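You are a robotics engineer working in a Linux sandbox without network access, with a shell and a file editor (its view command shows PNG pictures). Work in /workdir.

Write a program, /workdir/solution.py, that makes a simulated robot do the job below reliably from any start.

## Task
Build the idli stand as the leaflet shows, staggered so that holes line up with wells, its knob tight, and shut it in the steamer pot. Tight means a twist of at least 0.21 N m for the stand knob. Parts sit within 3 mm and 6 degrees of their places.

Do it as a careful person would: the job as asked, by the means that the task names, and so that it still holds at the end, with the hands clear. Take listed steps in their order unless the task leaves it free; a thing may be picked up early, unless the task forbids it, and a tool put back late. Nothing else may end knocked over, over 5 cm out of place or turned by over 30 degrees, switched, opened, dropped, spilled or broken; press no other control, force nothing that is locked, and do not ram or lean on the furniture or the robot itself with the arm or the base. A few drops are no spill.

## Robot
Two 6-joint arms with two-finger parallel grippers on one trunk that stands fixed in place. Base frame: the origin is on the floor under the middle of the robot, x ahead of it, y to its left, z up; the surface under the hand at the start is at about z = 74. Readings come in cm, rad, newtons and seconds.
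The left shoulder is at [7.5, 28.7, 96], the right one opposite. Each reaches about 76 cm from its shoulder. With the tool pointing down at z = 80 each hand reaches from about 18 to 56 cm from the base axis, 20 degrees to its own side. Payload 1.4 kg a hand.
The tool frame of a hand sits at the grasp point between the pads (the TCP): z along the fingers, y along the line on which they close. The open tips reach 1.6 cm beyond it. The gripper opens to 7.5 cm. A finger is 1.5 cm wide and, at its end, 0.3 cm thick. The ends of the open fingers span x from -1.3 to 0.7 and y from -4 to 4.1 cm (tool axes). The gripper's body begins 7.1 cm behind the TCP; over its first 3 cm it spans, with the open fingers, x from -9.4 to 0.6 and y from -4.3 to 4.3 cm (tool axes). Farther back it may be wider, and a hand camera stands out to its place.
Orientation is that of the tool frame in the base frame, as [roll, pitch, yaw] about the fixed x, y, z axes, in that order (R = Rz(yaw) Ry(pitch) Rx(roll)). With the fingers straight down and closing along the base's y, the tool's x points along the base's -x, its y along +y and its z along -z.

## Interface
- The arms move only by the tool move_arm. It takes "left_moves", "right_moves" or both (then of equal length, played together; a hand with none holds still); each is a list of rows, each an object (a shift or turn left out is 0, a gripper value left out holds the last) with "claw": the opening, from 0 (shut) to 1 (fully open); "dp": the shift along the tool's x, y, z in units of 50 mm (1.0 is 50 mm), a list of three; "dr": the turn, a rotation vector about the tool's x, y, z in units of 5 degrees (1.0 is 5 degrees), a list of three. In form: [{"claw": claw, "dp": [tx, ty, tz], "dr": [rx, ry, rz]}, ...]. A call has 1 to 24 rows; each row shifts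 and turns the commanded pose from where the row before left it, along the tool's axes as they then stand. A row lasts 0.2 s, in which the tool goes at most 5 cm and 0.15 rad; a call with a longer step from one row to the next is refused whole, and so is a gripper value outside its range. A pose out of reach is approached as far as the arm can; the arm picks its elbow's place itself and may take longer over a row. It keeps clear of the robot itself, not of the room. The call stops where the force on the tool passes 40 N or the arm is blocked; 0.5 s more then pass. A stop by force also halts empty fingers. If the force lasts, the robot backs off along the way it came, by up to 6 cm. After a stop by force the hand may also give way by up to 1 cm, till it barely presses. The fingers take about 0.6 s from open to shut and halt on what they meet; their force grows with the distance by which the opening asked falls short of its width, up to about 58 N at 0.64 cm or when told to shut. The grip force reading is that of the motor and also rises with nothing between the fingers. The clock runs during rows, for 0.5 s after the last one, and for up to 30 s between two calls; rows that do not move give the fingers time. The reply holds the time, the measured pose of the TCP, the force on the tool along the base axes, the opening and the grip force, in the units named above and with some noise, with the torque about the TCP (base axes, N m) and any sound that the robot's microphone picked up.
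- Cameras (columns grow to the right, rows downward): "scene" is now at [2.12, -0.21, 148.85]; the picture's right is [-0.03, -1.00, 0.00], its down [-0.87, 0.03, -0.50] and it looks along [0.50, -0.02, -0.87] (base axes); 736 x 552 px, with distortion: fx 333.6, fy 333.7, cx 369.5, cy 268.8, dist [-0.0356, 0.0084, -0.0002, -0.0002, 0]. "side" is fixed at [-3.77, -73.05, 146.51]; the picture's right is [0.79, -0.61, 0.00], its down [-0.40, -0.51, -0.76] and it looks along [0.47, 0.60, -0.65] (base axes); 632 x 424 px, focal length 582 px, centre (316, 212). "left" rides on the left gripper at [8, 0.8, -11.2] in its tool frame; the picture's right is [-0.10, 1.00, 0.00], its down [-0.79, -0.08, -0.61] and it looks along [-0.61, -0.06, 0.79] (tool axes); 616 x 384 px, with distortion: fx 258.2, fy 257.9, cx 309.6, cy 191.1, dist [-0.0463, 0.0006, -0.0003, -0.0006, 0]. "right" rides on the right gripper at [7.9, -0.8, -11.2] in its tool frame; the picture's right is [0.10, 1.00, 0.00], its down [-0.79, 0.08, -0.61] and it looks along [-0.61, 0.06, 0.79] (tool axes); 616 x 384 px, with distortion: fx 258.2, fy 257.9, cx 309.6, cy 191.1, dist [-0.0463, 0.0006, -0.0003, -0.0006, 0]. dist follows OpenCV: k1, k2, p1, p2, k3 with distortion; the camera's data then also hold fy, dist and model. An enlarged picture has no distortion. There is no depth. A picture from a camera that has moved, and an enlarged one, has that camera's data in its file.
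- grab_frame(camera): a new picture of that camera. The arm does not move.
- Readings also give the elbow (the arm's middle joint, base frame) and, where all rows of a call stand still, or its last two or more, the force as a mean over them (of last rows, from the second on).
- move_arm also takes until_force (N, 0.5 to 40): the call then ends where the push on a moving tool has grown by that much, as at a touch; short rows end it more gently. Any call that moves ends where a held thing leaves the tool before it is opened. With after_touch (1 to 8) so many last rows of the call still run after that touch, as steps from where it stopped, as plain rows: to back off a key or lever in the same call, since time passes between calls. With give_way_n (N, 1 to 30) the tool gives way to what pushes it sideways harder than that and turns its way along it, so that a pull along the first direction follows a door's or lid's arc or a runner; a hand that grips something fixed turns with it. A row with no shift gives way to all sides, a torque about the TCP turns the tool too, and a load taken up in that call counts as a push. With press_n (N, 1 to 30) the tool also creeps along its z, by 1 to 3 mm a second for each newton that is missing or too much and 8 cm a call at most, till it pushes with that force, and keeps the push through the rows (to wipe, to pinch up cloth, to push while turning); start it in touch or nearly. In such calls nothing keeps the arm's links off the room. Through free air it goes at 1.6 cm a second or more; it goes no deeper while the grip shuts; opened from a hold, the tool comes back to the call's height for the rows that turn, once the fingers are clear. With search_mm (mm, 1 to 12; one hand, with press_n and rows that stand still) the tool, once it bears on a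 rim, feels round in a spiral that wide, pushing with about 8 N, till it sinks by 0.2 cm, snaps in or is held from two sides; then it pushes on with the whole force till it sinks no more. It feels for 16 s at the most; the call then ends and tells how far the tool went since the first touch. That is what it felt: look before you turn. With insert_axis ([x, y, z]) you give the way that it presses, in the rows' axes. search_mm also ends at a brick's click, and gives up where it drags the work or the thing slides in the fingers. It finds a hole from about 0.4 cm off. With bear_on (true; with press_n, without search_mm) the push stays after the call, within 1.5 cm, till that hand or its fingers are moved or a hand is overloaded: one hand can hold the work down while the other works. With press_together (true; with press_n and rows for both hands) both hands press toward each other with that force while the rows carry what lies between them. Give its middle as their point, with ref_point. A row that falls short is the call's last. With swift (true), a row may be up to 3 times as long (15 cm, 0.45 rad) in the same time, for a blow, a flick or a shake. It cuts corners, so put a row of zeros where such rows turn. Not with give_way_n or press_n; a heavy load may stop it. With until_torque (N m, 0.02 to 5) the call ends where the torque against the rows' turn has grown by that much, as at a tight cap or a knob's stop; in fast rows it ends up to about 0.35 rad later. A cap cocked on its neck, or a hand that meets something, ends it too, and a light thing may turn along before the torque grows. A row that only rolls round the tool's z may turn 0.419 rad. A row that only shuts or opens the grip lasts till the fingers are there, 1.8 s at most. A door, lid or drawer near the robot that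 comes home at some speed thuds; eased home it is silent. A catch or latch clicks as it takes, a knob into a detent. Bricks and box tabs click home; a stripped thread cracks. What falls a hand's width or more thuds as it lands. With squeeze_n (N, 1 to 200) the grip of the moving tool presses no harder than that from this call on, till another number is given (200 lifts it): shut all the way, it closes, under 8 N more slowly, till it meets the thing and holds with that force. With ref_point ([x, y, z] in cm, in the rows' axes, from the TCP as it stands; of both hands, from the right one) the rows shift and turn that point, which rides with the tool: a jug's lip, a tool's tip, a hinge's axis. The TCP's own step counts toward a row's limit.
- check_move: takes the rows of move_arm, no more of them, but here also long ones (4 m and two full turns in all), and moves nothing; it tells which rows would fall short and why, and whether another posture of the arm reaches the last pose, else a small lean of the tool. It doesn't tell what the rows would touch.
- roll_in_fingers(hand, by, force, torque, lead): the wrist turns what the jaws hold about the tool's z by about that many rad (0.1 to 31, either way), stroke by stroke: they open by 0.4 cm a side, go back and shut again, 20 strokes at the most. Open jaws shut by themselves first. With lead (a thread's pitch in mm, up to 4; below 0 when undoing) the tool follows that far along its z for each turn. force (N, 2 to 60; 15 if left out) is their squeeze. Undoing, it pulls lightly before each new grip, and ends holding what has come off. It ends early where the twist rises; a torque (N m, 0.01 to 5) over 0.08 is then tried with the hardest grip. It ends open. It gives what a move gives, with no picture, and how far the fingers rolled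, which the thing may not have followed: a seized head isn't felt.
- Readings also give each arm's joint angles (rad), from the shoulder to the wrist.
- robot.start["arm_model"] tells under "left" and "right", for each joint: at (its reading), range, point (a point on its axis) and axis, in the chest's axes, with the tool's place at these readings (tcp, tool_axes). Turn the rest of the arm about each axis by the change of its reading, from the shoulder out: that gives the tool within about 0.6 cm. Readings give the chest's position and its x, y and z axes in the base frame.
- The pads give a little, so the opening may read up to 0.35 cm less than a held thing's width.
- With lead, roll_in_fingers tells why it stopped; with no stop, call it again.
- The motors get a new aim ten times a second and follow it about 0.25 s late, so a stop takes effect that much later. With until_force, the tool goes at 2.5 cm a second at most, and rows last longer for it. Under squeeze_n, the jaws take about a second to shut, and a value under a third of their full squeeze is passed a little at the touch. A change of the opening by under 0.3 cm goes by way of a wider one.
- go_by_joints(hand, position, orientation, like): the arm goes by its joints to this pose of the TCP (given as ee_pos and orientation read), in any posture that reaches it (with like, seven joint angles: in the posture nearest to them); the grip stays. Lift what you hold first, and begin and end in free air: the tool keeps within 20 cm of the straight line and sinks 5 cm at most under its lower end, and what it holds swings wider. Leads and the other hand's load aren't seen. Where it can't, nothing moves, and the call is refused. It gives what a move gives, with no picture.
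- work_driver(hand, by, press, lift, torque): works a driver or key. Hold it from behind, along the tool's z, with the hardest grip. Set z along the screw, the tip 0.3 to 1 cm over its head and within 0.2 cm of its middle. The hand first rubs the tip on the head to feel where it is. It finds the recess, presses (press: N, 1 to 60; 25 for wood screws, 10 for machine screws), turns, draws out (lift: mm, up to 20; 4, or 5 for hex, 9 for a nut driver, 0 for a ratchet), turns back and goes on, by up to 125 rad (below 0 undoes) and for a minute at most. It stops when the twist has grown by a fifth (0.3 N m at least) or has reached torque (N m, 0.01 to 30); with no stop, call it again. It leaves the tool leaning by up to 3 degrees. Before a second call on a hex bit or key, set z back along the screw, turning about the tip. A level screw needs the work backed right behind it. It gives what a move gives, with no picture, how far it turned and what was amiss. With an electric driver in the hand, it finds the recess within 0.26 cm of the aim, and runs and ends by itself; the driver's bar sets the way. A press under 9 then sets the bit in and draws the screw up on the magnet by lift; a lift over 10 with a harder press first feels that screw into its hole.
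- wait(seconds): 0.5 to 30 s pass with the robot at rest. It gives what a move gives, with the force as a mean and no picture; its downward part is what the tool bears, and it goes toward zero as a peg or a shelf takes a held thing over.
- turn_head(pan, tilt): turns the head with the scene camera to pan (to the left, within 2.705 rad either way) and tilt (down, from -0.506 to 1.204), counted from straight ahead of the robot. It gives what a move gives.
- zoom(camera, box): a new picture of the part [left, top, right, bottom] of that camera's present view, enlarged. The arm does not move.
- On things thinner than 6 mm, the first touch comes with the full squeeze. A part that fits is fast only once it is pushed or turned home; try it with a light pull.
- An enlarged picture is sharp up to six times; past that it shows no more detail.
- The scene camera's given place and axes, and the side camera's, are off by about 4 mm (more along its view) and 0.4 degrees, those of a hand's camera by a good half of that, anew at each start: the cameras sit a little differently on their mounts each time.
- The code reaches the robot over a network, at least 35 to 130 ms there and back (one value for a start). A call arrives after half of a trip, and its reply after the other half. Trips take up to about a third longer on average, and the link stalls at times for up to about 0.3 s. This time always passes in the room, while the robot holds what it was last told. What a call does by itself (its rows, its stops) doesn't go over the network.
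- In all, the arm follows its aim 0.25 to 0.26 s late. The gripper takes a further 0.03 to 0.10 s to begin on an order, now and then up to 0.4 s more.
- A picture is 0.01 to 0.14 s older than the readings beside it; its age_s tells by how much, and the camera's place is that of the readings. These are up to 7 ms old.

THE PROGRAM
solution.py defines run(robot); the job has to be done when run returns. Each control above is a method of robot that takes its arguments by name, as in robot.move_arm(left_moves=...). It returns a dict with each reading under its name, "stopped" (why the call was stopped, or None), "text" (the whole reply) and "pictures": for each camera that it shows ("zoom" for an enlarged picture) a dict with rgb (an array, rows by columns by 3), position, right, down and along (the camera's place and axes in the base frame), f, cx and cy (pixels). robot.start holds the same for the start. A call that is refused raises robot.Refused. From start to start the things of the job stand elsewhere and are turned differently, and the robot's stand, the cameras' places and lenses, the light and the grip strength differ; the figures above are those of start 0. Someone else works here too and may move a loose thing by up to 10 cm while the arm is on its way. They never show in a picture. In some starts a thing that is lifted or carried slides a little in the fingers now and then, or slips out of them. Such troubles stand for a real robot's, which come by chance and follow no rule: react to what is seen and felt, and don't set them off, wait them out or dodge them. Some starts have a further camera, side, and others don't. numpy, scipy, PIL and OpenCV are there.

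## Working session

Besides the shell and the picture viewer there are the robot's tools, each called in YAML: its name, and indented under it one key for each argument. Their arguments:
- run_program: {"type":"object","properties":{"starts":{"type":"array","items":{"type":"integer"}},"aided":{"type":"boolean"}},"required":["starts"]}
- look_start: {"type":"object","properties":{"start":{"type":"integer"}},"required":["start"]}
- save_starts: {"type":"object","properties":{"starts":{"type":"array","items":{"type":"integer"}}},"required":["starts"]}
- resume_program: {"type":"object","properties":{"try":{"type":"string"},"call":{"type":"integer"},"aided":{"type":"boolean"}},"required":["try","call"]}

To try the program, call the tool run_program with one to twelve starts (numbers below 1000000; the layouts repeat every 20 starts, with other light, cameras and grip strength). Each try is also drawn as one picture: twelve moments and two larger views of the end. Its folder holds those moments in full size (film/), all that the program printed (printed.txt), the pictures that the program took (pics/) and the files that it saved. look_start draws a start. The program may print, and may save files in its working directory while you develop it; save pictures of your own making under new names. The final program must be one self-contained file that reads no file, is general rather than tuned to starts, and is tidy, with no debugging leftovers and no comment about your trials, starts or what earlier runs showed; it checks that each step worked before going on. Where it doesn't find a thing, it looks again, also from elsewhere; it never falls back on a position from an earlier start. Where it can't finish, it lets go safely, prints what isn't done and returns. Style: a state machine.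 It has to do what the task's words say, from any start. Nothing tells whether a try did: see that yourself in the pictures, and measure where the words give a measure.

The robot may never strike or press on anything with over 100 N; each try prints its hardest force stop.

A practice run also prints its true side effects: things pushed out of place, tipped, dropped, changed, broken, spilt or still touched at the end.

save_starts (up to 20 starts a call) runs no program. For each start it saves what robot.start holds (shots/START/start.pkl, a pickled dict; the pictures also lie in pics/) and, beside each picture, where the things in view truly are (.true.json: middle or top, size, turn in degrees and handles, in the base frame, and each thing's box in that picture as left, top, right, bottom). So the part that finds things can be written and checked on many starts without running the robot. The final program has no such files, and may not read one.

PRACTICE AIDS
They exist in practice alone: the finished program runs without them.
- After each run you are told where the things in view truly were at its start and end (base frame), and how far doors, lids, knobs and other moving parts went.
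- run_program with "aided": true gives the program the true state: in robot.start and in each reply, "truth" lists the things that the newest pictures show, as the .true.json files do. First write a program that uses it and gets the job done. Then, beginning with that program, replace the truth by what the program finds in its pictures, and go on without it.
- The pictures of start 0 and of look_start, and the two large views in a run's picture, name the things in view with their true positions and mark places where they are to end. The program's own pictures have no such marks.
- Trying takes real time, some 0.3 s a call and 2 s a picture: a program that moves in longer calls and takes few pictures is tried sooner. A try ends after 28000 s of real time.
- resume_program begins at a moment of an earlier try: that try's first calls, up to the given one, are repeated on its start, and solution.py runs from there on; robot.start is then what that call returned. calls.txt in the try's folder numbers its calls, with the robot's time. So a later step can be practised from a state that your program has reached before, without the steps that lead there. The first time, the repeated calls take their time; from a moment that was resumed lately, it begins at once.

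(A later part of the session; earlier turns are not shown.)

```bash
cd /workdir && cat src/e_plan.py; ls runs/031_start5; tail -22 runs/031_start5/calls.txt | cut -c1-300
```

```text
# ---------------------------------------------------------------- planning

PLATFORM_FRONT, PLATFORM_TOP = 17.1, 90.4  # with the margin that the robot keeps from its own body
TILTS = np.array([-14, -4, 6, 16, 25, 33, 40, 47, 55, 63, 71]) * DEG
HEAVY_TILTS = np.array([6, 16, 25, 33, 40, 46, 49, 52, 53.5, 55, 58]) * DEG
CRAMPED_TILTS = np.array([-32, -24, 51]) * DEG
LYING_TILTS = np.array([-42, -32, -24, -14, 6, 20, 33, 40, 47, 55, 63]) * DEG
SWINGS = np.arange(-120, 121, 15) * DEG
HOVER, CRUISE = 3.0, 93.0
LYING_COST = 20.0


def hand_balls(opening):
    """The hand as balls (x, y, z, radius) in the frame of the fingers' tip."""
    balls = []
    for depth in (0.2, 1.0, 2.0, 3.3, 5.0, 6.8, 8.7):
        radius = 0.15 + 0.11 * depth
        for x in np.linspace(-radius, radius - 1.0 - depth, 2 + int(depth / 2)):
            balls += [(x, side * (opening / 2 + radius), -depth, radius) for side in (-1, 1)]
    balls += [(x, y, -10.2, 1.7) for x in (-1.4, -3.8, -6.2, -8.6) for y in (-2.9, 0, 2.9)]
    balls += [(x, 0, -13.6, 1.3) for x in (-0.5, 1.5, 3.5, 5.5)]
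    return np.array(balls + [(7.9, 0, -13.6, 2.2), (-5.1, 0, -14.5, 3.6), (-5.1, 0, -18.2, 4.5)])


def arm_balls(arm, pose, balls):
    """Middles and radii of the balls of a hand at a pose, with those of the wrist's motor and the forearm."""
    _, elbow, pitch, _, _ = arm_frames(arm.base + arm.error[6:9], arm_joints(arm.base, pose @ Pose(-TIP)))
    middles = np.vstack([pose.apply(balls[:, :3]), pitch.apply(WRIST_MOTOR), np.linspace(pitch.p, elbow.p, 5)[:3]])
    return middles, np.r_[balls[:, 3], 5.0, 5.5, 4.5, 4.5]


def share_in_sight(arm, pose, balls, marks, eye):
    """What share of some points an eye sees past the arm at a pose."""
    middles, radii = arm_balls(arm, pose, balls)
    rays = (eye - marks) / np.linalg.norm(eye - marks, axis=1, keepdims=True)
    misses = np.linalg.norm(np.cross(middles - marks[:, None], rays[:, None]), axis=2)
    return (misses > radii).all(1).mean()


def grasp_pose(point, azimuth, tilt):
    """The tip's pose that brings the pads round an upright axis, reaching down to a point on it."""
    back = 0.55 * (np.cos(tilt) - np.sin(tilt))
    return Pose(point - back * heading(azimuth) + max(-np.sin(tilt) - 0.1, 0) * UP, hand_axes(azimuth, tilt))


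def rod_room(tilt):
    """How far an upright rod may stand up between the fingers before it meets the gripper's body."""
    return 7.8 / max(np.cos(tilt), 0.3) - 0.5


def stance(arm, pose):
    """A pose as reach, bearing and height from the arm's base, swing against that bearing and tilt."""
    offset = pose.p - arm.base
    azimuth = bearing(pose.R[:, 1]) - np.pi / 2
    return np.array([flat(offset), bearing(offset), pose.p[2], wrap(azimuth - bearing(offset)),
                     np.arctan2(pose.R[:, 2] @ heading(azimuth), -pose.R[2, 2])])


def pose_at(arm, reach, direction, height, swing, tilt):
    return Pose(np.r_[(arm.base + reach * heading(direction))[:2], height], hand_axes(direction + swing, tilt))


def span(first, last):
    """How far apart two stances are, in cm at the hand."""
    return np.linalg.norm((last - first) * [1, 40, 1, 15, 25])


def steps_between(first, last, length):
    return list(np.linspace(first, last, int(span(first, last) / length) + 2)[1:])


def arches(first, last, level):
    """The corners of ways between two stances that go up, across and down; a level load keeps its tilt."""
    usual = max(first[2], last[2], CRUISE)
    heights = [usual] + sorted((94, 98, 103, 108, 112), key=lambda z: abs(z - usual - 2))
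    for easing, height in sorted(itertools.product((0, 1, 2, 4, 6), heights),
                                 key=lambda pair: (pair[0] > 2, heights.index(pair[1]))):
        corners = [first, first.copy(), last.copy(), last]
        for corner in corners[1:3]:
            corner[2] = height
            if not level:
                corner[4] += np.clip(40 * DEG - corner[4], -12 * DEG * easing, 12 * DEG * easing)
            corner[0] += np.clip(32 + 14 * corner[4] - corner[0], -4 * min(easing, 2), 4 * min(easing, 2))
        yield corners


def detour(first, last, level, clear):
    """The corners of a clear way, found by growing branches at random from both ends till they meet; or None."""
    def grow(tree, target):
        branch = min(tree, key=lambda branch: span(branch[-1], target))
        for corner in steps_between(branch[-1], target, 3.0):
            if not clear([branch[-1], corner]):
                return None
            branch = branch + [corner]
            tree.append(branch)
        return branch

    dice, trees = np.random.default_rng(0), ([[first]], [[last]])
    spread = np.array([14, 0.4, 0, 0.8, 0 if level else 0.5])
    for _ in range(400):
        target = dice.uniform(np.minimum(first, last) - spread, np.maximum(first, last) + spread)
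        target[2] = dice.uniform(CRUISE, 114)
        there, back = (grow(tree, target) for tree in trees)
        if there and back:
            corners, ahead = [first], there[1:] + back[-2::-1]
            while ahead:
                skipped = next((k for k in range(len(ahead) - 1, 0, -1) if clear([corners[-1], ahead[k]])), 0)
                corners, ahead = corners + [ahead[skipped]], ahead[skipped + 1:]
            return corners
    return None


class Room:
    """What stands in the way: upright cylinders (x, y, radius, top) and, behind them, a leaning wall."""

    def __init__(self, things, back):
        shoulders = [(6, y, 8.0, 101) for y in (-30, 30)]
        self.cylinders = np.array([part for thing in things for part in thing.cylinders()] + shoulders, float)
        self.back = back

    def gap(self, points, radii=0.0):
        """The least distance from the balls to anything."""
        out = flat(points[:, None, :2] - self.cylinders[:, :2]) - self.cylinders[:, 2]
        over = points[:, None, 2] - self.cylinders[:, 3]
        platform = np.column_stack([points[:, 0] - PLATFORM_FRONT, points[:, 2] - PLATFORM_TOP])
        out, over = np.c_[out, platform[:, 0]], np.c_[over, platform[:, 1]]
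        gaps = np.where((out > 0) & (over > 0), np.hypot(out, over), np.maximum(out, over)).min(1)
        wall = self.back + 0.3 * (points[:, 2] - TABLE) - points[:, 0]
        return (np.minimum(gaps, wall) - radii).min()

    def hides(self, point, eye):
        """Whether something broad stands between a point and an eye."""
        sight = np.linspace(point, point + (eye - point) * min(20 / (eye[2] - point[2]), 1), 50)[:, None]
        broad = self.cylinders[self.cylinders[:, 2] > 1.2]
        return ((flat(sight[..., :2] - broad[:, :2]) < broad[:, 2]) & (sight[..., 2] < broad[:, 3])).any()

    def clearance(self, arm, pose, balls, load=None):
        """The least gap of the arm at a pose and of its load, points in the tip's frame."""
        points, radii = arm_balls(arm, pose, balls)
        bulky = radii > 1.2
        floor = (points[bulky, 2] - radii[bulky]).min() - TABLE - 1.0
        gap = min(floor, self.gap(points, radii))
        return gap if load is None else min(gap, self.gap(pose.apply(load)))

    def cost(self, arm, poses, balls):
        """How awkward the worst of the poses is; infinite where one can't be taken."""
        margin = min(arm.margin(pose) for pose in poses)
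        if margin < 0.06 or any(pose.R[2, 0] > np.sin(37 * DEG) for pose in poses):  # the gripper's body hangs too low
            return np.inf
        gap = min(self.clearance(arm, pose, balls) for pose in poses)
        if gap < 0.15:
            return np.inf
        reach, _, _, swing, _ = stance(arm, poses[0])
        return (6 * max(0.35 - margin, 0) + 1.5 * max(1.6 - gap, 0) ** 2 + 0.25 * swing ** 2
                + 0.1 * max(reach - 54, 0))

    def route(self, arm, start, end, balls, load=None, speed=20.0, winding=False):
        """Poses, one to a row, that lead clear of everything from one pose to another, or None.

        Near its ends the way may be as low and as tight as they are.
        """
        first, last = stance(arm, start), stance(arm, end)
        ends = [(pose.p, min(self.clearance(arm, pose, balls, load) - 0.1, 2.0)) for pose in (start, end)]
        level = load is not None and np.ptp(load, axis=0).max() > 4
        margin = min(arm.margin(start) - 0.005, 0.02)

        def path(corners):
            return (pose_at(arm, *step) for a, b in zip(corners, corners[1:]) for step in steps_between(a, b, 1.5))

        def free(pose):
            lowest = min(CRUISE, *(point[2] + flat(pose.p - point) for point, _ in ends)) - 0.1
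            least = min(2.0, *(gap + 0.15 * flat(pose.p - point) for point, gap in ends))
            return ((pose.p[2] > lowest or not winding) and arm.margin(pose) > margin
                    and self.clearance(arm, pose, balls, load) > least)

        def clear(corners):
            return all(free(pose) or np.allclose(pose.p, end.p) for pose in path(corners))

        ways = [detour(first, last, level, clear)] if winding else filter(clear, arches(first, last, level))
        corners = next(iter(ways), None)
        return corners and paced(list(path(corners))[:-1] + [end], start, speed / (1 + winding))


def paced(path, start, speed):
    """Thins a path of small steps out to rows, starting and ending gently."""
    path = [start] + path
    steps = np.array([b.twist_from(a) for a, b in zip(path, path[1:])])
    lengths = np.maximum(np.linalg.norm(steps[:, :3], axis=1), 25 * np.linalg.norm(steps[:, 3:], axis=1))
    marks = np.r_[0, np.cumsum(lengths + 1e-6)]
    rows, done = [], 0.0
    while done < marks[-1]:
        done = min(done + min(0.2 * speed, 0.8 + 0.7 * done, 0.8 + 0.4 * (marks[-1] - done)), marks[-1])
        k = min(np.searchsorted(marks, done) - 1, len(steps) - 1)
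        rows.append(path[k].nudged(steps[k] * (done - marks[k]) / (marks[k + 1] - marks[k])))
    return rows


class Goal:
    """Where a carried thing may end: at the first of the points that the arm can serve.

    It comes straight down by rise, turned to one of the yaws. On a rod it is let go where the rod
    nears the gripper's body; then it may have to be given a twist. The head should see the marks.
    """

    def __init__(self, room, points, rise, yaws=None, rod_top=0.0, twist=0.0, marks=None, eye=None):
        self.room, self.points, self.rise, self.rod_top, self.twist = room, points, rise, rod_top, twist
        self.yaws, self.marks, self.eye = yaws, marks, eye

    @staticmethod
    def postures(kind, outward):
        """How a thing may be put down, each with its awkwardness.

        A lying part is stood on an end if it can be, or else laid with its foot pointing outward.
        """
        yield (LYING_COST + 6 * (1 - np.cos(outward)) * (len(kind.feet) == 1) if kind.feet else 0.0), Pose(np.zeros(3))
        for foot, lean in itertools.product(kind.feet, np.array([5, 12, 20]) * DEG):
            height = abs(foot) * np.cos(lean) + 0.8 * np.sin(lean) + kind.hull[:, 2].min()
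            yield 3 * lean * foot ** 2, Pose(height * UP, rot_y(np.copysign(np.pi / 2 - lean, foot)))

    def ways(self, arm, load, point):
        """How awkward each way to a point is, and the poses in which the thing comes over it and is let go."""
        tip, balls, outward = load.pose.inverse(), hand_balls(load.kind.opening), bearing(point - arm.base)
        drop = max(self.rod_top - rod_room(np.arccos(-tip.R[2, 2])) - point[2] - tip.p[2], 0)
        for yaw in outward + np.pi / 2 - bearing(tip.R[:, 1]) + SWINGS if self.yaws is None else self.yaws:
            for cost, posture in self.postures(load.kind, outward - yaw):
                over, end = (Pose(point + height * UP, rot_z(yaw)) @ posture for height in (self.rise, drop))
                poses = [end, over] + [Pose(point, rot_z(yaw + self.twist))] * bool(self.twist)
                cost += self.room.cost(arm, [pose @ tip for pose in poses], balls)
                if cost < np.inf and self.marks is not None:
                    cost += 8 * (1 - share_in_sight(arm, over @ tip, balls, self.marks, self.eye)) ** 2
                yield cost + 0.4 * drop + 2 * max(drop - 3, 0), over, end

    def best(self, arm, load):
        best = np.inf, None, None
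        for point in self.points:
            best = min([best, *self.ways(arm, load, point)], key=lambda way: way[0])
            if best[0] < (LYING_COST if load.kind.feet else np.inf):
                break
        return best


def hovering(thing, grasp):
    """The pose from which the fingers come down on a thing."""
    return grasp.shifted(HOVER * thing.pose.R[:, 2])


def grasps(thing, arms, room, rod_top=0.0):
    """All ways to take a thing, as awkwardness, arm and pose; a rod through it may stand up to a height."""
    kind, balls = thing.kind, hand_balls(thing.kind.opening)
    upright = thing.pose @ Pose(np.zeros(3), rot_z(-thing.pose.yaw))
    tilts, swings = HEAVY_TILTS if kind is BUILT_STAND else LYING_TILTS if kind.feet else TILTS, SWINGS
    if kind.small and thing.p[0] < PLATFORM_FRONT + 7:
        tilts, swings = np.union1d(tilts, CRAMPED_TILTS), np.r_[SWINGS, SWINGS[1:] - 7.5 * DEG]
    for arm, tilt in itertools.product(arms, tilts):
        if flat(thing.p - arm.base) > 75 or thing.p[2] + kind.grip + rod_room(tilt) < rod_top:
            continue
        strain = 15 * max(kind.weight * np.sin(tilt) - 4.8, 0)  # more bends the wrist as far as if it were blocked
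        lengthwise = thing.pose.yaw + np.array([0, np.pi])
        for azimuth in lengthwise if kind.feet else bearing(thing.p - arm.base) + swings:
            grasp = upright @ grasp_pose(kind.grip * UP, azimuth, tilt)
            cost = room.cost(arm, [grasp, hovering(thing, grasp)], balls)
            if cost < np.inf:
                yield cost + strain, arm, grasp


class Stroke:
    """A clockwise turn of the knob: the hand grips at the azimuth first and swings by angle.

    The stand creeps as its knob is turned: plate is where it began and axis where it was last seen.
    """

    OPENING = KNOB.width + 2.2

    def __init__(self, arm, plate, tilt, first, angle):
        self.arm, self.plate, self.tilt, self.first, self.angle = arm, plate, tilt, first, angle
        self.axis = plate.p

    def grasp(self, share=0.0):
        """The tip's pose when a share of the stroke is done."""
        point = self.axis + (HUB_HEIGHT + THREAD_LENGTH / 2 + KNOB.grip) * UP
        return grasp_pose(point, self.first - share * self.angle, self.tilt)

    @classmethod
    def best(cls, arms, scene):
        """The longest stroke that shows in the plate's wells when the stand turns along, or None."""
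        plate, room, balls = scene.top_plate, scene.room(scene.stack), hand_balls(cls.OPENING)
        for angle, tilt, arm in itertools.product(np.array([180, 160, 150, 90, 75, 60, 45]) * DEG, TILTS[2:7],
                                                  sorted(arms, key=lambda arm: flat(plate.p - arm.base))):
            stroke = cls(arm, plate, tilt, bearing(plate.p - arm.base) + angle / 2, angle)
            poses = [stroke.grasp(share) for share in np.linspace(0, 1, 13)] + [stroke.grasp(0.5).shifted(HOVER * UP)]
            if all(arm.margin(pose) > 0.14 and room.clearance(arm, pose, balls) > 1 for pose in poses):
                return stroke
        return None


def calibration_views(arm, scene):
    """Seven postures, as unlike as can be, from which a hand's camera sees the plates; with the point to look at."""
    middles, room, balls = np.array([plate.p for plate in scene.plates]), scene.room(), hand_balls(FULL_OPENING)
    views, postures = [], []
    for x, y, swing, tilt in itertools.product(range(24, 57, 8), range(-12, 45, 8), (-30, 0, 30), (0, 20, 40)):
        point = np.array([x, y, 95.0])
        pose = Pose(point, hand_axes(bearing(middles.mean(0) - point) + swing * DEG, tilt * DEG))
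        local = (pose @ arm.eye).local(middles)
        across, down = local[:, :2].T / np.maximum(local[:, 2], 0.1)
        in_view = (np.abs(across) < 1) & (down > -0.65) & (down < -0.2)
        if (in_view.sum() >= 2 and flat(point - arm.base) > 26 and abs(stance(arm, pose)[3]) < 1.6
                and arm.margin(pose) > 0.3 and room.clearance(arm, pose, balls) > 4):
            views.append((pose, middles[in_view].mean(0)))
            postures.append(arm.joints_for(pose) * [2, 2, 1, 1, 2, 1])
    if len(views) < 7:
        raise Trouble(f"the {arm.side} hand's camera can't be brought to see the plates")
    postures = np.array(postures)
    chosen = [np.argmin(np.linalg.norm(postures - postures.mean(0), axis=1))]
    while len(chosen) < 7:
        chosen.append(np.argmax(np.linalg.norm(postures[:, None] - postures[chosen], axis=2).min(1)))
    return [views[k] for k in sorted(chosen, key=lambda k: postures[k, 5])]


def lookouts(arm, room):
    """Poses from which a hand's camera looks down on its half of the table, as steeply as the arm can."""
    inward, balls = -np.sign(arm.base[1]), hand_balls(FULL_OPENING)
    for reach, direction in [(50, 45), (48, 20), (46, -25), (30, -20), (30, 10), (34, 45)]:
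        poses = (pose_at(arm, reach, inward * direction * DEG, 98, 0, tilt) for tilt in TILTS)
        yield from itertools.islice((pose for pose in poses if room.cost(arm, [pose], balls) < 1), 1)


calls.txt
dev.pkl
film
film.png
log.txt
pics
printed.txt
solution.py
97 97.3 s move_arm
98 101.7 s move_arm
99 104.9 s move_arm
100 106.1 s move_arm
101 107.2 s move_arm
102 113.2 s move_arm
103 114.3 s move_arm
104 115.2 s move_arm
105 116.3 s move_arm
106 117.1 s move_arm
107 118.3 s move_arm
108 119.1 s move_arm
109 120.3 s move_arm
110 121.1 s move_arm
111 122.3 s move_arm
112 123.0 s move_arm
113 124.2 s move_arm
114 125.0 s move_arm
115 126.2 s move_arm
116 127.0 s move_arm
117 128.2 s move_arm
118 128.9 s move_arm
```

```bash
cd /workdir && sed -n 276,402p src/g_job.py
```

```text
                placings[key] = goal.best(arm, load)[0]
            ranked.append((cost + placings[key], thing, arm, grasp, load))
        for cost, thing, arm, grasp, load in sorted(ranked, key=lambda option: option[0])[:20]:
            if cost < np.inf:
                hover, over = hovering(thing, grasp), goal.best(arm, load)[1]
                path = scene.room().route(arm, arm.goal, hover, hand_balls(thing.kind.opening))
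                onward = flat(over.p - thing.p) < 1.5 or self.haul(arm, load, thing, hover, over @ load.pose.inverse())
                if path and onward and arm.allows(path + [grasp]):
                    return thing, arm, grasp, path
        return None

    def pick(self):
        thing, arm, grasp, path = self.plan
        kind = thing.kind
        self.picks += 1
        self.misses.append((arm, thing.p))
        arm.trim = np.zeros(6)
        arm.follow(path, kind.opening)
        arm.settle(0.3, 1)
        seen = self.sight(arm, thing)
        grasp = grasp.shifted(seen.apply(kind.grip * UP) - thing.pose.apply(kind.grip * UP))
        arm.way_out = grasp.p[2] + HOVER + kind.radius * np.sin(seen.lean)
        if thing is self.scene.top_plate:
            arm.way_out = max(arm.way_out, self.scene.stand.p[2] + ROD_TOP + 2)
        arm.sink(grasp, (HOVER, 1.0, 0) if flat(seen.p - thing.p) > 0.8 else (1.0, 0), seen.R[:, 2])
        arm.settle(0.15, 2)
        self.close_on(arm, kind, kind.squeeze)
        self.misses.clear()
        if kind is LID:  # its dark knob looks smaller, and so farther down, than it is
            seen.p[2] = TABLE if seen.p[2] < TABLE + 0.15 and thing.pose.lean < 2 * DEG else seen.p[2] + 0.2
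        arm.load, self.taken = Thing(kind, arm.pose.inverse() @ seen), Thing(kind, seen)
        arm.bear(kind.weight + (kind is STAND) * self.scene.tiers * PLATE.weight)
        self.lifted.add(kind)
        uncovers = kind is LID and (self.scene.covered or self.delivery == self.set_aside)
        return self.look if uncovers else self.delivery

    def sight(self, arm, thing):
        """Where a hand's camera sees a thing that should be close before it; if need be it searches wider."""
        kind = thing.kind
        sigma = deviations(0.5, 0.3, 0.01, 0.1) if kind is PLATE else deviations(0.3, 0.2, 0.002, 0.1)
        for least, doubt in ((0.4, 0.0), (0.55, 1.4)):
            view = arm.look(thing.pose.apply(kind.grip * UP), (9 if kind is PLATE else 3.3) + doubt)
            loose = np.sin(thing.pose.lean) * deviations(1, 1, 0.1) + doubt * deviations(0.6, 0.3, 0, 0)
            pose, share = kind.handle.fit(view, thing.pose, sigma + loose, 1.2 + doubt + np.sin(thing.pose.lean))
            if share > least:
                return Pose(pose.p, thing.pose.R) if kind.feet else pose  # the fingers will turn a lying part
        raise Trouble(f"the {kind.name} is not where it was")

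    def close_on(self, arm, kind, squeeze):
        arm.grip(0, squeeze_n=squeeze)
        if not max(kind.width - 0.5, 0.15) < arm.opening < kind.width + 0.2:
            raise Trouble(f"the fingers have not closed on the {kind.name}")

    @property
    def carrier(self):
        return next((arm for arm in self.arms if arm.load), None)

    # Getting about.

    def withdraw(self, arm):
        """Lifts the hand clear, and its load out of the pot; an empty one leans as much more as its reach needs."""
        rise, pot = (arm.way_out or 0.0) - arm.goal.p[2], self.scene and self.scene.pot
        if arm.load and pot and flat(arm.load_pose.p - pot.p) < POT.radius:
            rise = max(rise, pot.p[2] + POT_RIM + 2 - arm.load_pose.apply(arm.load.kind.hull)[:, 2].min())
        if rise > 0.2:
            raised = arm.goal.shifted(rise * UP)
            ends = (raised @ Pose(np.zeros(3), rot_y(-lean * DEG)) for lean in (0, 8, 16, 24))
            arm.slide(next((end for end in ends if arm.load or arm.margin(end) > 0.08), raised), 6 if arm.load else 12)
            if not arm.load and arm.lag[2] > 1.8:
                raise Trouble(f"something hangs on the {arm.side} hand")
        arm.way_out = None

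    def haul(self, arm, load, taken, start, end, winding=False):
        """A way for an arm with a load, which is no longer where it was taken, or None."""
        gone = [thing for thing in self.scene.things if thing.kind is not POT and flat(thing.p - taken.p) < 1]
        return self.scene.room(gone).route(arm, start, end, hand_balls(load.kind.width),
                                           load.pose.apply(load.kind.hull), 13, winding)

    def route(self, arm, end, opening, winding):
        if arm.load:
            return self.haul(arm, arm.load, self.taken, arm.goal, end, winding)
        room = self.scene.room() if self.scene else Room([], 75.0)
        return room.route(arm, arm.goal, end, hand_balls(opening or arm.opening), winding=winding)

    def travel(self, arm, *ends, opening=None):
        """Goes to the first of some poses to which there is a way; with none, a load just lifted is put back."""
        self.withdraw(arm)
        paths = (self.route(arm, end, opening, winding)
                 for winding in (False, True) for end in ends if arm.margin(end) > 0.05)
        path = next(filter(None, paths), None)
        if not path:
            if arm.load and flat(arm.load_pose.p - self.taken.p) < 1.5:
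                self.put_down(arm, self.taken.pose)
            raise Trouble(f"there is no way for the {arm.side} arm")
        arm.trim = np.zeros(6)
        arm.follow(path, opening)

    def park(self, arm):
        """Takes an arm out of the head's view; a load stays upright and over the table."""
        if arm.parked:
            return
        side = np.sign(arm.base[1])
        if arm.load:
            tilt = stance(arm, arm.goal)[4]
            height = max(97, TABLE + 12 - (arm.load.pose.apply(arm.load.kind.hull) @ arm.goal.R[2]).min())
            self.travel(arm, *[pose_at(arm, reach, side * 40 * DEG, height, 0, tilt) for reach in (29, 34, 40, 46, 52)])
        else:
            self.travel(arm, Pose([20, side * 52, 100], hand_axes(side * 50 * DEG, 20 * DEG)))
        if arm.adrift and not arm.load:
            arm.realign()
        arm.parked = True

    def carry(self, arm, goal):
        """Brings the load over its goal; returns the pose in which it is to be let go, or None."""
        _, over, end = goal.best(arm, arm.load)
        if end and flat(arm.load_pose.p - end.p) > 1.5:
            self.travel(arm, arm.tip_for(over))
            arm.settle(0.3, 2)
        if end:
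            arm.way_out = arm.tip_for(over).p[2]
        return end

    def bring(self, arm, pose, within=0.07, speed=6.0):
        arm.slide(arm.tip_for(pose), speed)
        arm.settle(within)

    def put_down(self, arm, pose):
```

```bash
cd /workdir && cat src/a_core.py; cat tools/spy.py; cat v/exp_knob.py v/lim2.py v/lim.py
```

```text
"""Builds an idli stand as its leaflet shows and shuts it in the steamer pot.

Lengths are in cm and angles in rad. The world frame is the robot's base frame as the head
camera sees it, levelled on the plates that lie on the tray.
"""
import contextlib
import itertools
import time

import cv2
import numpy as np
from scipy.optimize import least_squares
from scipy.spatial import cKDTree
from scipy.spatial.transform import Rotation

UP = np.array([0.0, 0.0, 1.0])
DEG = np.pi / 180
TABLE = 74.0
TRAY_FLOOR = 0.4


class Trouble(Exception):
    """A step did not work; the state machine looks again and may try it anew."""


# ---------------------------------------------------------------- geometry

def rot_x(a):
    c, s = np.cos(a), np.sin(a)
    return np.array([[1.0, 0, 0], [0, c, -s], [0, s, c]])


def rot_y(a):
    c, s = np.cos(a), np.sin(a)
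    return np.array([[c, 0, s], [0, 1.0, 0], [-s, 0, c]])


def rot_z(a):
    c, s = np.cos(a), np.sin(a)
    return np.array([[c, -s, 0], [s, c, 0], [0, 0, 1.0]])


def from_rotvec(v):
    return cv2.Rodrigues(np.asarray(v, float))[0]


def to_rotvec(m):
    return Rotation.from_matrix(m).as_rotvec()


def wrap(a, period=2 * np.pi):
    return (a + period / 2) % period - period / 2


def flat(v):
    """Length of the level part of a vector."""
    v = np.asarray(v)
    return np.hypot(v[..., 0], v[..., 1])


def bearing(v):
    return np.arctan2(v[1], v[0])


def heading(a):
    return np.array([np.cos(a), np.sin(a), 0.0])


def ring(radius, z, count=12):
    angles = np.arange(count) * 2 * np.pi / count
    return np.column_stack([radius * np.cos(angles), radius * np.sin(angles), np.full(count, float(z))])


class Pose:
    """A rigid frame: its origin p and its axes, the columns of R."""

    def __init__(self, p, R=None):
        self.p = np.array(p, float)
        self.R = np.eye(3) if R is None else np.array(R, float)

    def __matmul__(self, other):
        return Pose(self.p + self.R @ other.p, self.R @ other.R)

    def inverse(self):
        return Pose(-self.R.T @ self.p, self.R.T)

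    def apply(self, points):
        return np.asarray(points, float) @ self.R.T + self.p

    def local(self, points):
        return (np.asarray(points, float) - self.p) @ self.R

    def shifted(self, by):
        return Pose(self.p + by, self.R)

    def nudged(self, twist):
        """Shifted by twist[:3] and turned about its origin by twist[3:], along the world's axes."""
        return Pose(self.p + twist[:3], from_rotvec(twist[3:]) @ self.R)

    def twist_from(self, other):
        return np.r_[self.p - other.p, to_rotvec(self.R @ other.R.T)]

    @property
    def yaw(self):
        return np.arctan2(self.R[1, 0] - self.R[0, 1], self.R[0, 0] + self.R[1, 1])

    @property
    def lean(self):
        return np.arccos(np.clip(self.R[2, 2], -1, 1))


def yawed(degrees):
    return [Pose(np.zeros(3), rot_z(angle * DEG)) for angle in degrees]


def leaning(radius, most, toward):
    """Poses of a disc on its rim that lean by an angle at most and show their face toward a direction."""
    poses = [Pose(radius * np.sin(lean) * UP, from_rotvec(lean * heading(direction)))
             for lean in np.arange(9 * DEG, most, 9 * DEG) for direction in np.arange(0, 360, 24) * DEG]
    return [pose for pose in poses if pose.R[:, 2] @ toward > 0.27 * np.linalg.norm(toward)]


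def hand_axes(azimuth, tilt):
    """Tool axes with the fingers closing level and leaning from straight down toward an azimuth."""
    return rot_z(azimuth) @ rot_y(np.pi - tilt)


# ---------------------------------------------------------------- kinematics

UPPER_ARM = 26.4
FOREARM = np.array([-6.0, 0.0, 24.5])
WRIST_LINK = 7.4
WRIST_MOTOR = np.array([-6.2, 0.0, WRIST_LINK])
WRIST_TO_TCP = np.array([4.41, 0.0, 16.63])
JOINT_LOW = np.array([-2.58, -1.535, 0.45, -1.535, -1.535, -2.059])
JOINT_HIGH = np.array([2.58, 2.059, 3.054, 1.535, 1.535, 2.059])


def arm_frames(base, q):
    """Frames of the shoulder, the elbow, the two wrist joints and the TCP."""
    shoulder = Pose(base + 2.0 * heading(q[0]), rot_z(q[0]) @ rot_y(q[1]))
    elbow = Pose(shoulder.p + UPPER_ARM * shoulder.R[:, 2], shoulder.R @ rot_y(q[2]))
    pitch = Pose(elbow.apply(FOREARM), elbow.R @ rot_y(q[3]))
    wrist = Pose(pitch.p + WRIST_LINK * pitch.R[:, 2], pitch.R @ rot_x(q[4]) @ rot_z(q[5]))
    return shoulder, elbow, pitch, wrist, Pose(wrist.apply(WRIST_TO_TCP), wrist.R)


def arm_joints(base, tcp):
    """Joint angles for a pose of the TCP; out of reach the arm comes out stretched."""
    wrist = tcp.apply(-WRIST_TO_TCP) - base
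    swing = bearing(wrist)
    m = rot_z(-swing) @ tcp.R
    pitch = np.arctan2(m[0, 2], m[2, 2]) % (2 * np.pi)
    out = flat(wrist) - 2.0 - WRIST_LINK * np.sin(pitch)
    up = wrist[2] - WRIST_LINK * np.cos(pitch)
    fore = np.hypot(FOREARM[0], FOREARM[2])
    cos_bend = (out ** 2 + up ** 2 - UPPER_ARM ** 2 - fore ** 2) / (2 * UPPER_ARM * fore)
    bend = np.arccos(np.clip(cos_bend, -1, 1))
    lift = np.arctan2(out, up) - np.arctan2(fore * np.sin(bend), UPPER_ARM + fore * np.cos(bend))
    elbow = bend - np.arctan2(FOREARM[0], FOREARM[2])
    return np.array([swing, lift, elbow, pitch - lift - elbow,
                     -np.arcsin(np.clip(m[1, 2], -1, 1)), np.arctan2(m[1, 0], m[1, 1])])




# ======================= dev logging
import builtins, pickle
np.set_printoptions(precision=2, suppress=True, linewidth=220)
_log = open('log.txt', 'w'); _T0 = time.time(); FITS = []; STATES = {}
LIMIT = globals().get('LIMIT', 1500)
def log(*a): builtins.print(*a, file=_log, flush=True)
class Halt(BaseException): pass
class Spy:
    def __init__(s, robot, n=0):
        s.r = robot; s.start = robot.start; s.Refused = robot.Refused; s.n = n; s.t = robot.start['time']; s.truth = robot.start.get('truth') or []; s.pic = 0
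    def __getattr__(s, name):
        def call(**kw):
            s.n += 1
            try: r = getattr(s.r, name)(**kw)
            except s.Refused as e: log('  REFUSED', s.n, name, e); raise
            s.t = r.get('time') or s.t
            if r.get('pictures'): s.pic = s.n
            if r.get('pictures') and 'truth' in r: s.truth = r['truth']
            extra = [l for l in r['text'].split('\n') if l and not l.startswith(('left_', 'right_', 'left joints', 'right joints', 'chest', 'head', 'time', 'stops so far'))]
            if name not in ('zoom', 'grab_frame') and (r.get('stopped') or extra) and 'every row is in reach' not in r['text']: log('  !', s.n, name, r.get('stopped'), extra)
            if s.t > LIMIT: raise Halt
            return r
        return call
TN = {'lying spacer': 'spacer sleeve', 'spacer': 'spacer sleeve', 'plate': 'idli plate', 'knob': 'stand knob', 'lid': 'steamer lid', 'pot': 'steamer pot', 'stand': 'idli stand', 'built stand': 'stand knob'}
def err(kind, pose):
    T = [t for t in SPY.truth if t['name'] == TN.get(kind.name)]
    if not T: return ''
    f = lambda t: np.r_[t['centre'][:2], t['foot_top_z'][1] - (HUB_HEIGHT if kind is PLATE else kind.body[-1][1])]
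    t = min(T, key=lambda t: np.linalg.norm(f(t) - pose.p))
    return 'ERR %s%s tilt %s' % (pose.p - f(t), ' yaw %.0f' % (wrap(pose.yaw - (t['yaw'] + 30) * DEG, PLATE_PERIOD) / DEG) if kind is PLATE else '', t.get('tilt'))
def ps(pose): return '%s yaw %.0f lean %.1f' % (pose.p, pose.yaw / DEG, pose.lean / DEG)
def st(arm, pose=None): return stance(arm, pose or arm.goal) * [1, 1 / DEG, 1, 1 / DEG, 1 / DEG]
def wrapm(cls, name, before=None, after=None):
    f = getattr(cls, name)
    def g(*a, **k):
        if before: before(*a, **k)
        r = f(*a, **k)
        if after: after(r, *a, **k)
        return r
    g.__name__ = name; setattr(cls, name, g)
VERBOSE = [False]
def keep(tag, view, guess, sigma, reach, r):
    FITS.append(dict(tag=tag, call=getattr(view, 'call', 0), vp=view.pose.p, vR=view.pose.R, gp=guess.p, gR=guess.R, sigma=sigma, reach=reach, p=r[0].p, R=r[0].R, share=r[1]))
    if VERBOSE[0]: log('      fit', tag, 'pic', getattr(view, 'call', 0), 'moved', r[0].p - guess.p, 'lean %.1f yaw %.0f' % (r[0].lean / DEG, r[0].yaw / DEG), 'share %.2f' % r[1])
wrapm(View, '__init__', after=lambda r, v, *a: setattr(v, 'call', SPY.pic))
ONAME = {id(ROD): 'ROD', id(ROD_TIP): 'ROD_TIP', id(ROD_IN_HUB): 'ROD_IN_HUB', id(THREADED_SPACER): 'THREADED_SPACER', id(BARE_SEAT): 'BARE_SEAT'}
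for _k in 'SPACER LYING_SPACER LYING_KNOB PLATE KNOB LID POT STAND'.split():
    ONAME.setdefault(id(globals()[_k].outline), _k + '.outline'); ONAME.setdefault(id(globals()[_k].handle), _k + '.handle')
    if globals()[_k] in NEAR_RIM: ONAME[id(NEAR_RIM[globals()[_k]])] = 'NEAR_RIM[%s]' % _k
wrapm(Outline, 'fit', after=lambda r, o, *a: keep(ONAME.get(id(o), '?'), *a, r))
def save_state(job):
    pp = lambda p: p and (p.p, p.R)
    STATES[SPY.n] = dict(level=pp(job.head.level), lens=pp(job.head.lens.pose), back=job.back, stagger=pp(job.stagger),
        flags={k: v for k, v in vars(job).items() if isinstance(v, (bool, int, float, np.bool_)) and k != 'back'}, taken=job.taken and (job.taken.kind.name, pp(job.taken.pose)), delivery=job.delivery and job.delivery.__name__,
        arms=[dict(error=a.error, aim=pp(a.aim), goal=pp(a.goal), trim=a.trim, weight=a.weight, parked=a.parked, reading=pp(a.reading), opening=a.opening, load=a.load and (a.load.kind.name, pp(a.load.pose))) for a in job.arms])
def enter(name):
    def f(job, *a):
        VERBOSE[0] = name not in ('look', 'begin', 'search')
        log('== %s call %d t %.0f real %.0f cpu %.0f' % (name, SPY.n, SPY.t, time.time() - _T0, time.process_time()), *a)
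        if name == 'pick': log('   ', job.plan[0].kind.name, job.plan[0].p, job.plan[1].side, st(job.plan[1], job.plan[2]), '->', job.delivery.__name__)
    return f
for _n in 'begin calibrate look search pick thread restagger draw_near put_in_pot cover set_aside reach_knob screw tighten recover give_up finish'.split(): wrapm(Job, _n, before=enter(_n))
def scene_start(sc, *a):
    if JOB[0] and not JOB[0].uncalibrated: save_state(JOB[0]); log('    state at call', SPY.n)
def scene_log(r, sc, *a):
    log('    scene tiers', sc.tiers, 'top_spacer', sc.top_spacer, 'covered', sc.covered, 'plates', len(sc.plates), 'spacers', len(sc.spacers), 'knob', bool(sc.knob))
    seen = []
    for t in [t for t in (sc.stand, sc.top_plate, sc.top_knob, sc.pot, sc.lid, sc.knob) if t] + sc.spacers + sc.plates:
        key = (t.kind.name, *np.round(t.p * 2))
        if not any(k[0] == key[0] and np.abs(np.subtract(k[1:], key[1:])).max() <= 1 for k in LAST) or t is sc.top_plate: log('      ', t.kind.name, ps(t.pose))
        seen.append(key)
    LAST[:] = seen
LAST = []; JOB = [None]
wrapm(Scene, '__init__', before=scene_start); wrapm(Scene, 'gather', after=scene_log)
wrapm(Job, 'sight', after=lambda r, j, arm, t: log('    sight', t.kind.name, r.p, 'off', r.p - t.p, err(t.kind, r)))
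wrapm(Job, 'track', after=lambda r, j, arm, v: log('    track', r, ps(arm.load_pose), err(arm.load.kind, arm.load_pose)))
wrapm(Job, 'find_rod', after=lambda r, j, arm: log('    rod', r, 'off', r - j.scene.stand.p - ROD_TOP * UP, st(arm), err(STAND, Pose(r - ROD_TOP * UP))))
wrapm(Job, 'line_up', after=lambda r, j, arm, *a: log('    lined', arm.load_pose.p - r.p))
wrapm(Job, 'slip_on', after=lambda r, j, arm, at: log('    slip_on', r, arm.load_pose.p - at.p))
wrapm(Arm, 'take_readings', after=lambda r, a, reply: setattr(a, 'force', np.array(reply[a.side + '_force'])))
wrapm(Arm, 'bear', after=lambda r, a, w: log('    bear %.1f' % w, SPY.n, lagtxt(a)))
wrapm(Arm, 'release', after=lambda r, a, w: log('    release', SPY.n, 'opening %.2f' % a.opening, lagtxt(a)))
lagtxt = lambda a: '%s lag %s F %s T %s' % (a.pose.p, a.lag / [1, 1, 1, DEG, DEG, DEG], a.force, a.torque)
wrapm(Arm, 'settle', after=lambda r, a, *k: log('    settle', SPY.n, lagtxt(a), 'trim', a.trim[:3]))
wrapm(Arm, 'slide', after=lambda r, a, *k, **kw: log('    slide', SPY.n, lagtxt(a)))
wrapm(Arm, 'turn_about', after=lambda r, a, p, ang, *k, **kw: log('    turn %.0f' % (ang / DEG), SPY.n, lagtxt(a)))
wrapm(Arm, 'grip', after=lambda r, a, *k, **kw: log('    grip', SPY.n, 'opening %.2f' % a.opening, lagtxt(a)))
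wrapm(Arm, 'calibrate', after=lambda r, a, s: log('    cal', a.side, r, a.error / np.r_[[DEG] * 6, [1] * 6, [DEG] * 7] if len(s) > 5 else ''))
def resume(job, s):
    P = lambda t: t and Pose(*t); K = {k.name: k for k in (LYING_KNOB, LYING_SPACER, SPACER, PLATE, KNOB, LID, STAND, BUILT_STAND)}
    job.head.level, job.head.lens.pose, job.back, job.stagger = P(s['level']), P(s['lens']), s['back'], P(s['stagger'])
    vars(job).update(s['flags']); job.uncalibrated = []; job.delivery = s['delivery'] and getattr(job, s['delivery']); job.taken = s['taken'] and Thing(K[s['taken'][0]], P(s['taken'][1]))
    for a, d in zip(job.arms, s['arms']):
        vars(a).update(d); a.aim, a.goal, a.reading = P(d['aim']), P(d['goal']), P(d['reading']); a.load = d['load'] and Thing(K[d['load'][0]], P(d['load'][1]))
    Job.begin = lambda self: self.look
    job.scene = type('Before', (), dict(overviews=[]))
def made(r, job, robot):
    JOB[0] = job
    if 'RESUME' in globals(): resume(job, RESUME)
wrapm(Job, '__init__', after=made)
_run = run
def run(robot):
    global SPY
    SPY = Spy(robot, globals().get('CALL', 0))
    if 'RESUME' in globals(): SPY.start = START
    try: _run(SPY)
    except Halt: builtins.print('dev halt')
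    except Exception:
        import traceback; log(traceback.format_exc()); builtins.print('CRASH', traceback.format_exc()[-400:])
    finally:
        log('END call %d t %.0f real %.0f cpu %.0f' % (SPY.n, SPY.t, time.time() - _T0, time.process_time()))
        s0 = dict(SPY.start, pictures={k: dict(p, rgb=np.zeros_like(p['rgb'])) for k, p in SPY.start['pictures'].items()})
        import zlib
        open('dev.pkl', 'wb').write(zlib.compress(pickle.dumps(dict(fits=FITS, states=STATES, start=s0))))
wrapm(Scene, 'find_fallen', after=lambda r, sc: log('    fallen?', [(t.kind.name, ps(t.pose)) for t in sc.plates + [sc.lid] if t and t.pose.lean > 5 * DEG]) if any(t and t.pose.lean > 5 * DEG for t in sc.plates + [sc.lid]) else None)


# practice experiment: tip the knob over at the beginning
DONE = []
_decide = Job.decide
def decide(self):
    if not DONE and self.scene.knob and self.prepare(*self.clearing(self.scene.knob)):
        DONE.append(1); self.delivery = self.tip_over
        return self.pick
    if DONE and len(DONE) == 2 and self.scene.knob and not self.scene.knob.kind.feet and not self.carrier:
        log('KNOB UPRIGHT', self.scene.knob.p); raise Halt
    return _decide(self)
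def tip_over(self):
    arm = self.carrier; rng = np.random.default_rng(int(abs(arm.error[3]) * 1e7))
    self.carry(arm, self.aside_goal(self.taken, or_back=True))
    tilt = stance(arm, arm.goal)[4]
    arm.slide(arm.goal.shifted(-rng.uniform(0.5, 1.5) * UP) @ Pose(np.zeros(3), rot_y((tilt + 5 * DEG) if tilt > 25 * DEG else -38 * DEG)), 8)
    log('    TIP OVER', ps(arm.load_pose))
    DONE.append(1); arm.way_out = arm.goal.p[2] + 3
    arm.release(7.4); self.withdraw(arm)
    return self.look
Job.decide = decide; Job.tip_over = tip_over
LIMIT=330
LIMIT=1300
```

View /workdir/runs/031_start5/film.png

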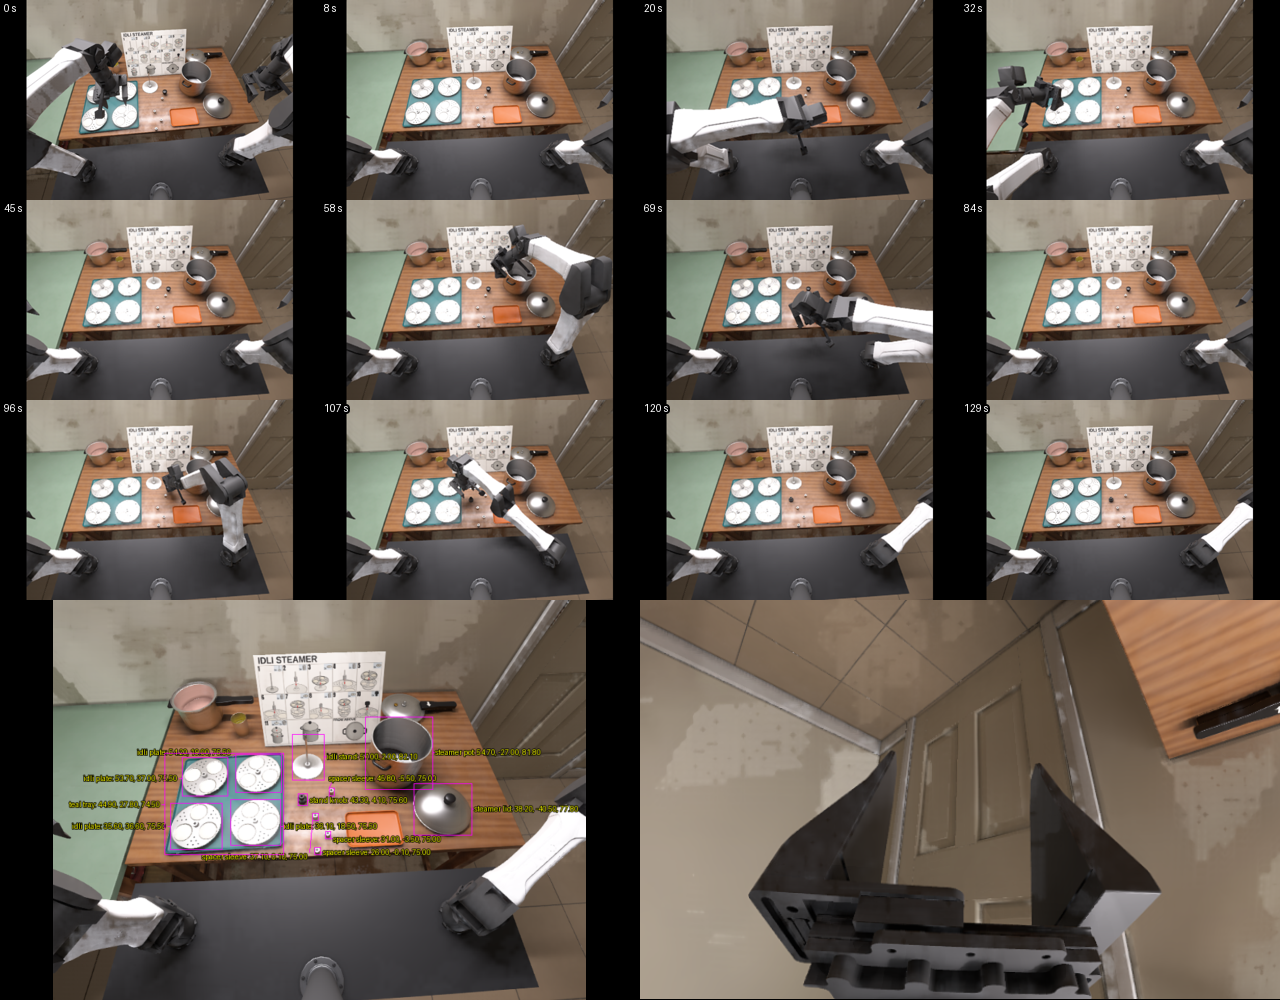

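```bash
cd /workdir && echo "--- stops in all logs"; grep -h -E "^  ! " runs/0[12]*/log.txt runs/030*/log.txt | sed -E 's/[0-9]+(\.[0-9]+)?/N/g' | cut -c1-150 | sort | uniq -c | sort -rn | head -20; for s in 0 11; do echo "=========== $s"; grep -v ' fit' runs/031_start$s/log.txt | sed -n '/TIP OVER/,$p' | grep -E "^==|TIP|!|scene|lying|knob|UPRIGHT|END" | cut -c1-170 | head -70; done
```

```text
--- stops in all logs
     31   ! N move_arm None ['heard: thud']
     17   ! N check_move None ["right hand would fall short: row N (row N: the arm would meet the robot's body; short by N cm and N rad; no clear posture reac
     11   ! N move_arm stopped in row N (left hand): the held thing left the tool; the commanded pose is now the measured one ['stopped in row N (left hand): 
      8   ! N move_arm stopped in row N (right hand): the arm was blocked; the commanded pose is now the measured one ['stopped in row N (right hand): the arm
      8   ! N check_move None ["left hand would fall short: row N (row N: the arm would meet the robot's body; short by N cm and N rad; no clear posture reach
      5   ! N move_arm stopped in row N (right hand): the held thing left the tool; the commanded pose is now the measured one ['stopped in row N (right hand)
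      4   ! N move_arm None ['the right forearm leant on something, up to N N']
      3   ! N move_arm stopped in row N (left hand): the held thing left the tool; the commanded pose is now the measured one ['heard: thud', 'stopped in row 
      3   ! N move_arm stopped in row N (left hand): the arm was blocked; the commanded pose is now the measured one ['stopped in row N (left hand): the arm w
      2   ! N move_arm None ["right hand out of reach, approached as far as the arm can: row N (row N: the arm would meet the robot's body; short by N cm and 
      2   ! N move_arm None ["right hand out of reach, approached as far as the arm can: row N (row N: the arm can't take that pose from this posture; short b
      2   ! N move_arm None ["left hand out of reach, approached as far as the arm can: row N (row N: the arm would meet the robot's body; short by N cm and N
      1   ! N move_arm stopped in row N (right hand): the held thing left the tool; the commanded pose is now the measured one ['heard: thud', 'stopped in row
      1   ! N move_arm stopped in row N (right hand): the force on the tool passed its limit at N N (the readings are from after the stop); the commanded pose
      1   ! N move_arm stopped in row N (right hand): the arm was blocked; the commanded pose is now the measured one ['the right forearm leant on something, 
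      1   ! N move_arm stopped in row N (right hand): the arm was blocked (forearm on something outside); the commanded pose is now the measured one ['the rig
      1   ! N move_arm None ['heard: thud, thud']
      1   ! N move_arm None ["left hand out of reach, approached as far as the arm can: row N (row N: the arm can't take that pose from this posture; short by
      1   ! N check_move None ["left hand would fall short: row N, N (row N: the arm would meet the robot's body; short by N cm and N rad; no clear posture re
=========== 0
    TIP OVER [37.16  3.07 76.27] yaw 24 lean 37.7
== look call 93 t 109 real 271 cpu 16
    scene tiers 0 top_spacer False covered False plates 4 spacers 4 knob False
== pick call 115 t 115 real 320 cpu 20
== look call 121 t 130 real 334 cpu 20
    scene tiers 0 top_spacer False covered False plates 4 spacers 4 knob False
== set_aside call 139 t 135 real 375 cpu 24
== look call 145 t 149 real 390 cpu 24
    scene tiers 0 top_spacer False covered False plates 4 spacers 4 knob False
== search call 164 t 152 real 433 cpu 28
    scene tiers 0 top_spacer False covered False plates 4 spacers 4 knob False
    scene tiers 0 top_spacer False covered False plates 4 spacers 4 knob False
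    scene tiers 0 top_spacer False covered False plates 4 spacers 4 knob False
    scene tiers 0 top_spacer False covered False plates 4 spacers 4 knob False
    scene tiers 0 top_spacer False covered False plates 4 spacers 4 knob True
       lying knob [40.84  4.31 75.71] yaw 65 lean 0.6
== pick call 229 t 191 real 539 cpu 37
    lying knob [40.84  4.31 75.71] right [48.9  44.57 75.11 20.78 46.44] -> set_aside
    sight lying knob [40.56  4.58 75.9 ] off [-0.27  0.26  0.19] 
== recover call 236 t 205 real 556 cpu 37 the fingers have not closed on the lying knob
== look call 238 t 208 real 559 cpu 37
    scene tiers 0 top_spacer False covered False plates 4 spacers 4 knob False
== pick call 259 t 215 real 605 cpu 41
== thread call 267 t 234 real 620 cpu 41
== look call 284 t 252 real 660 cpu 42
    scene tiers 0 top_spacer True covered False plates 4 spacers 3 knob False
== pick call 304 t 257 real 701 cpu 46
== thread call 311 t 275 real 716 cpu 47
== look call 326 t 294 real 746 cpu 48
    scene tiers 1 top_spacer False covered False plates 3 spacers 3 knob False
== pick call 345 t 299 real 781 cpu 53
== thread call 351 t 317 real 794 cpu 53
END call 368 t 331 real 822 cpu 53
=========== 11
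    TIP OVER [ 49.29 -22.74  75.03] yaw -44 lean 46.2
== look call 91 t 105 real 261 cpu 15
    scene tiers 0 top_spacer False covered False plates 4 spacers 4 knob False
== pick call 109 t 110 real 307 cpu 19
== look call 115 t 123 real 320 cpu 19
    scene tiers 0 top_spacer False covered False plates 4 spacers 4 knob True
       lying knob [ 56.25 -24.44  75.69] yaw -28 lean 17.3
== set_aside call 131 t 126 real 359 cpu 22
== look call 138 t 139 real 375 cpu 22
    scene tiers 0 top_spacer False covered False plates 4 spacers 4 knob False
== search call 156 t 142 real 412 cpu 26
    scene tiers 0 top_spacer False covered False plates 4 spacers 4 knob False
    scene tiers 0 top_spacer False covered False plates 4 spacers 4 knob False
    scene tiers 0 top_spacer False covered False plates 4 spacers 4 knob False
    scene tiers 0 top_spacer False covered False plates 4 spacers 4 knob False
    scene tiers 0 top_spacer False covered False plates 4 spacers 4 knob True
       lying knob [ 55.56 -25.5   75.71] yaw 34 lean 19.9
== pick call 215 t 178 real 517 cpu 34
== thread call 220 t 188 real 530 cpu 34
== look call 234 t 204 real 565 cpu 35
    scene tiers 0 top_spacer True covered False plates 4 spacers 3 knob False
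== pick call 253 t 209 real 611 cpu 40
== thread call 260 t 228 real 632 cpu 40
== look call 273 t 246 real 666 cpu 41
    scene tiers 1 top_spacer False covered False plates 3 spacers 3 knob False
== pick call 290 t 251 real 708 cpu 46
== thread call 296 t 269 real 726 cpu 46
== look call 310 t 286 real 758 cpu 46
    scene tiers 1 top_spacer True covered False plates 3 spacers 2 knob False
== pick call 327 t 290 real 792 cpu 51
== thread call 335 t 309 real 807 cpu 51
== look call 349 t 327 real 840 cpu 52
END call 350 t 331 real 846 cpu 52
```

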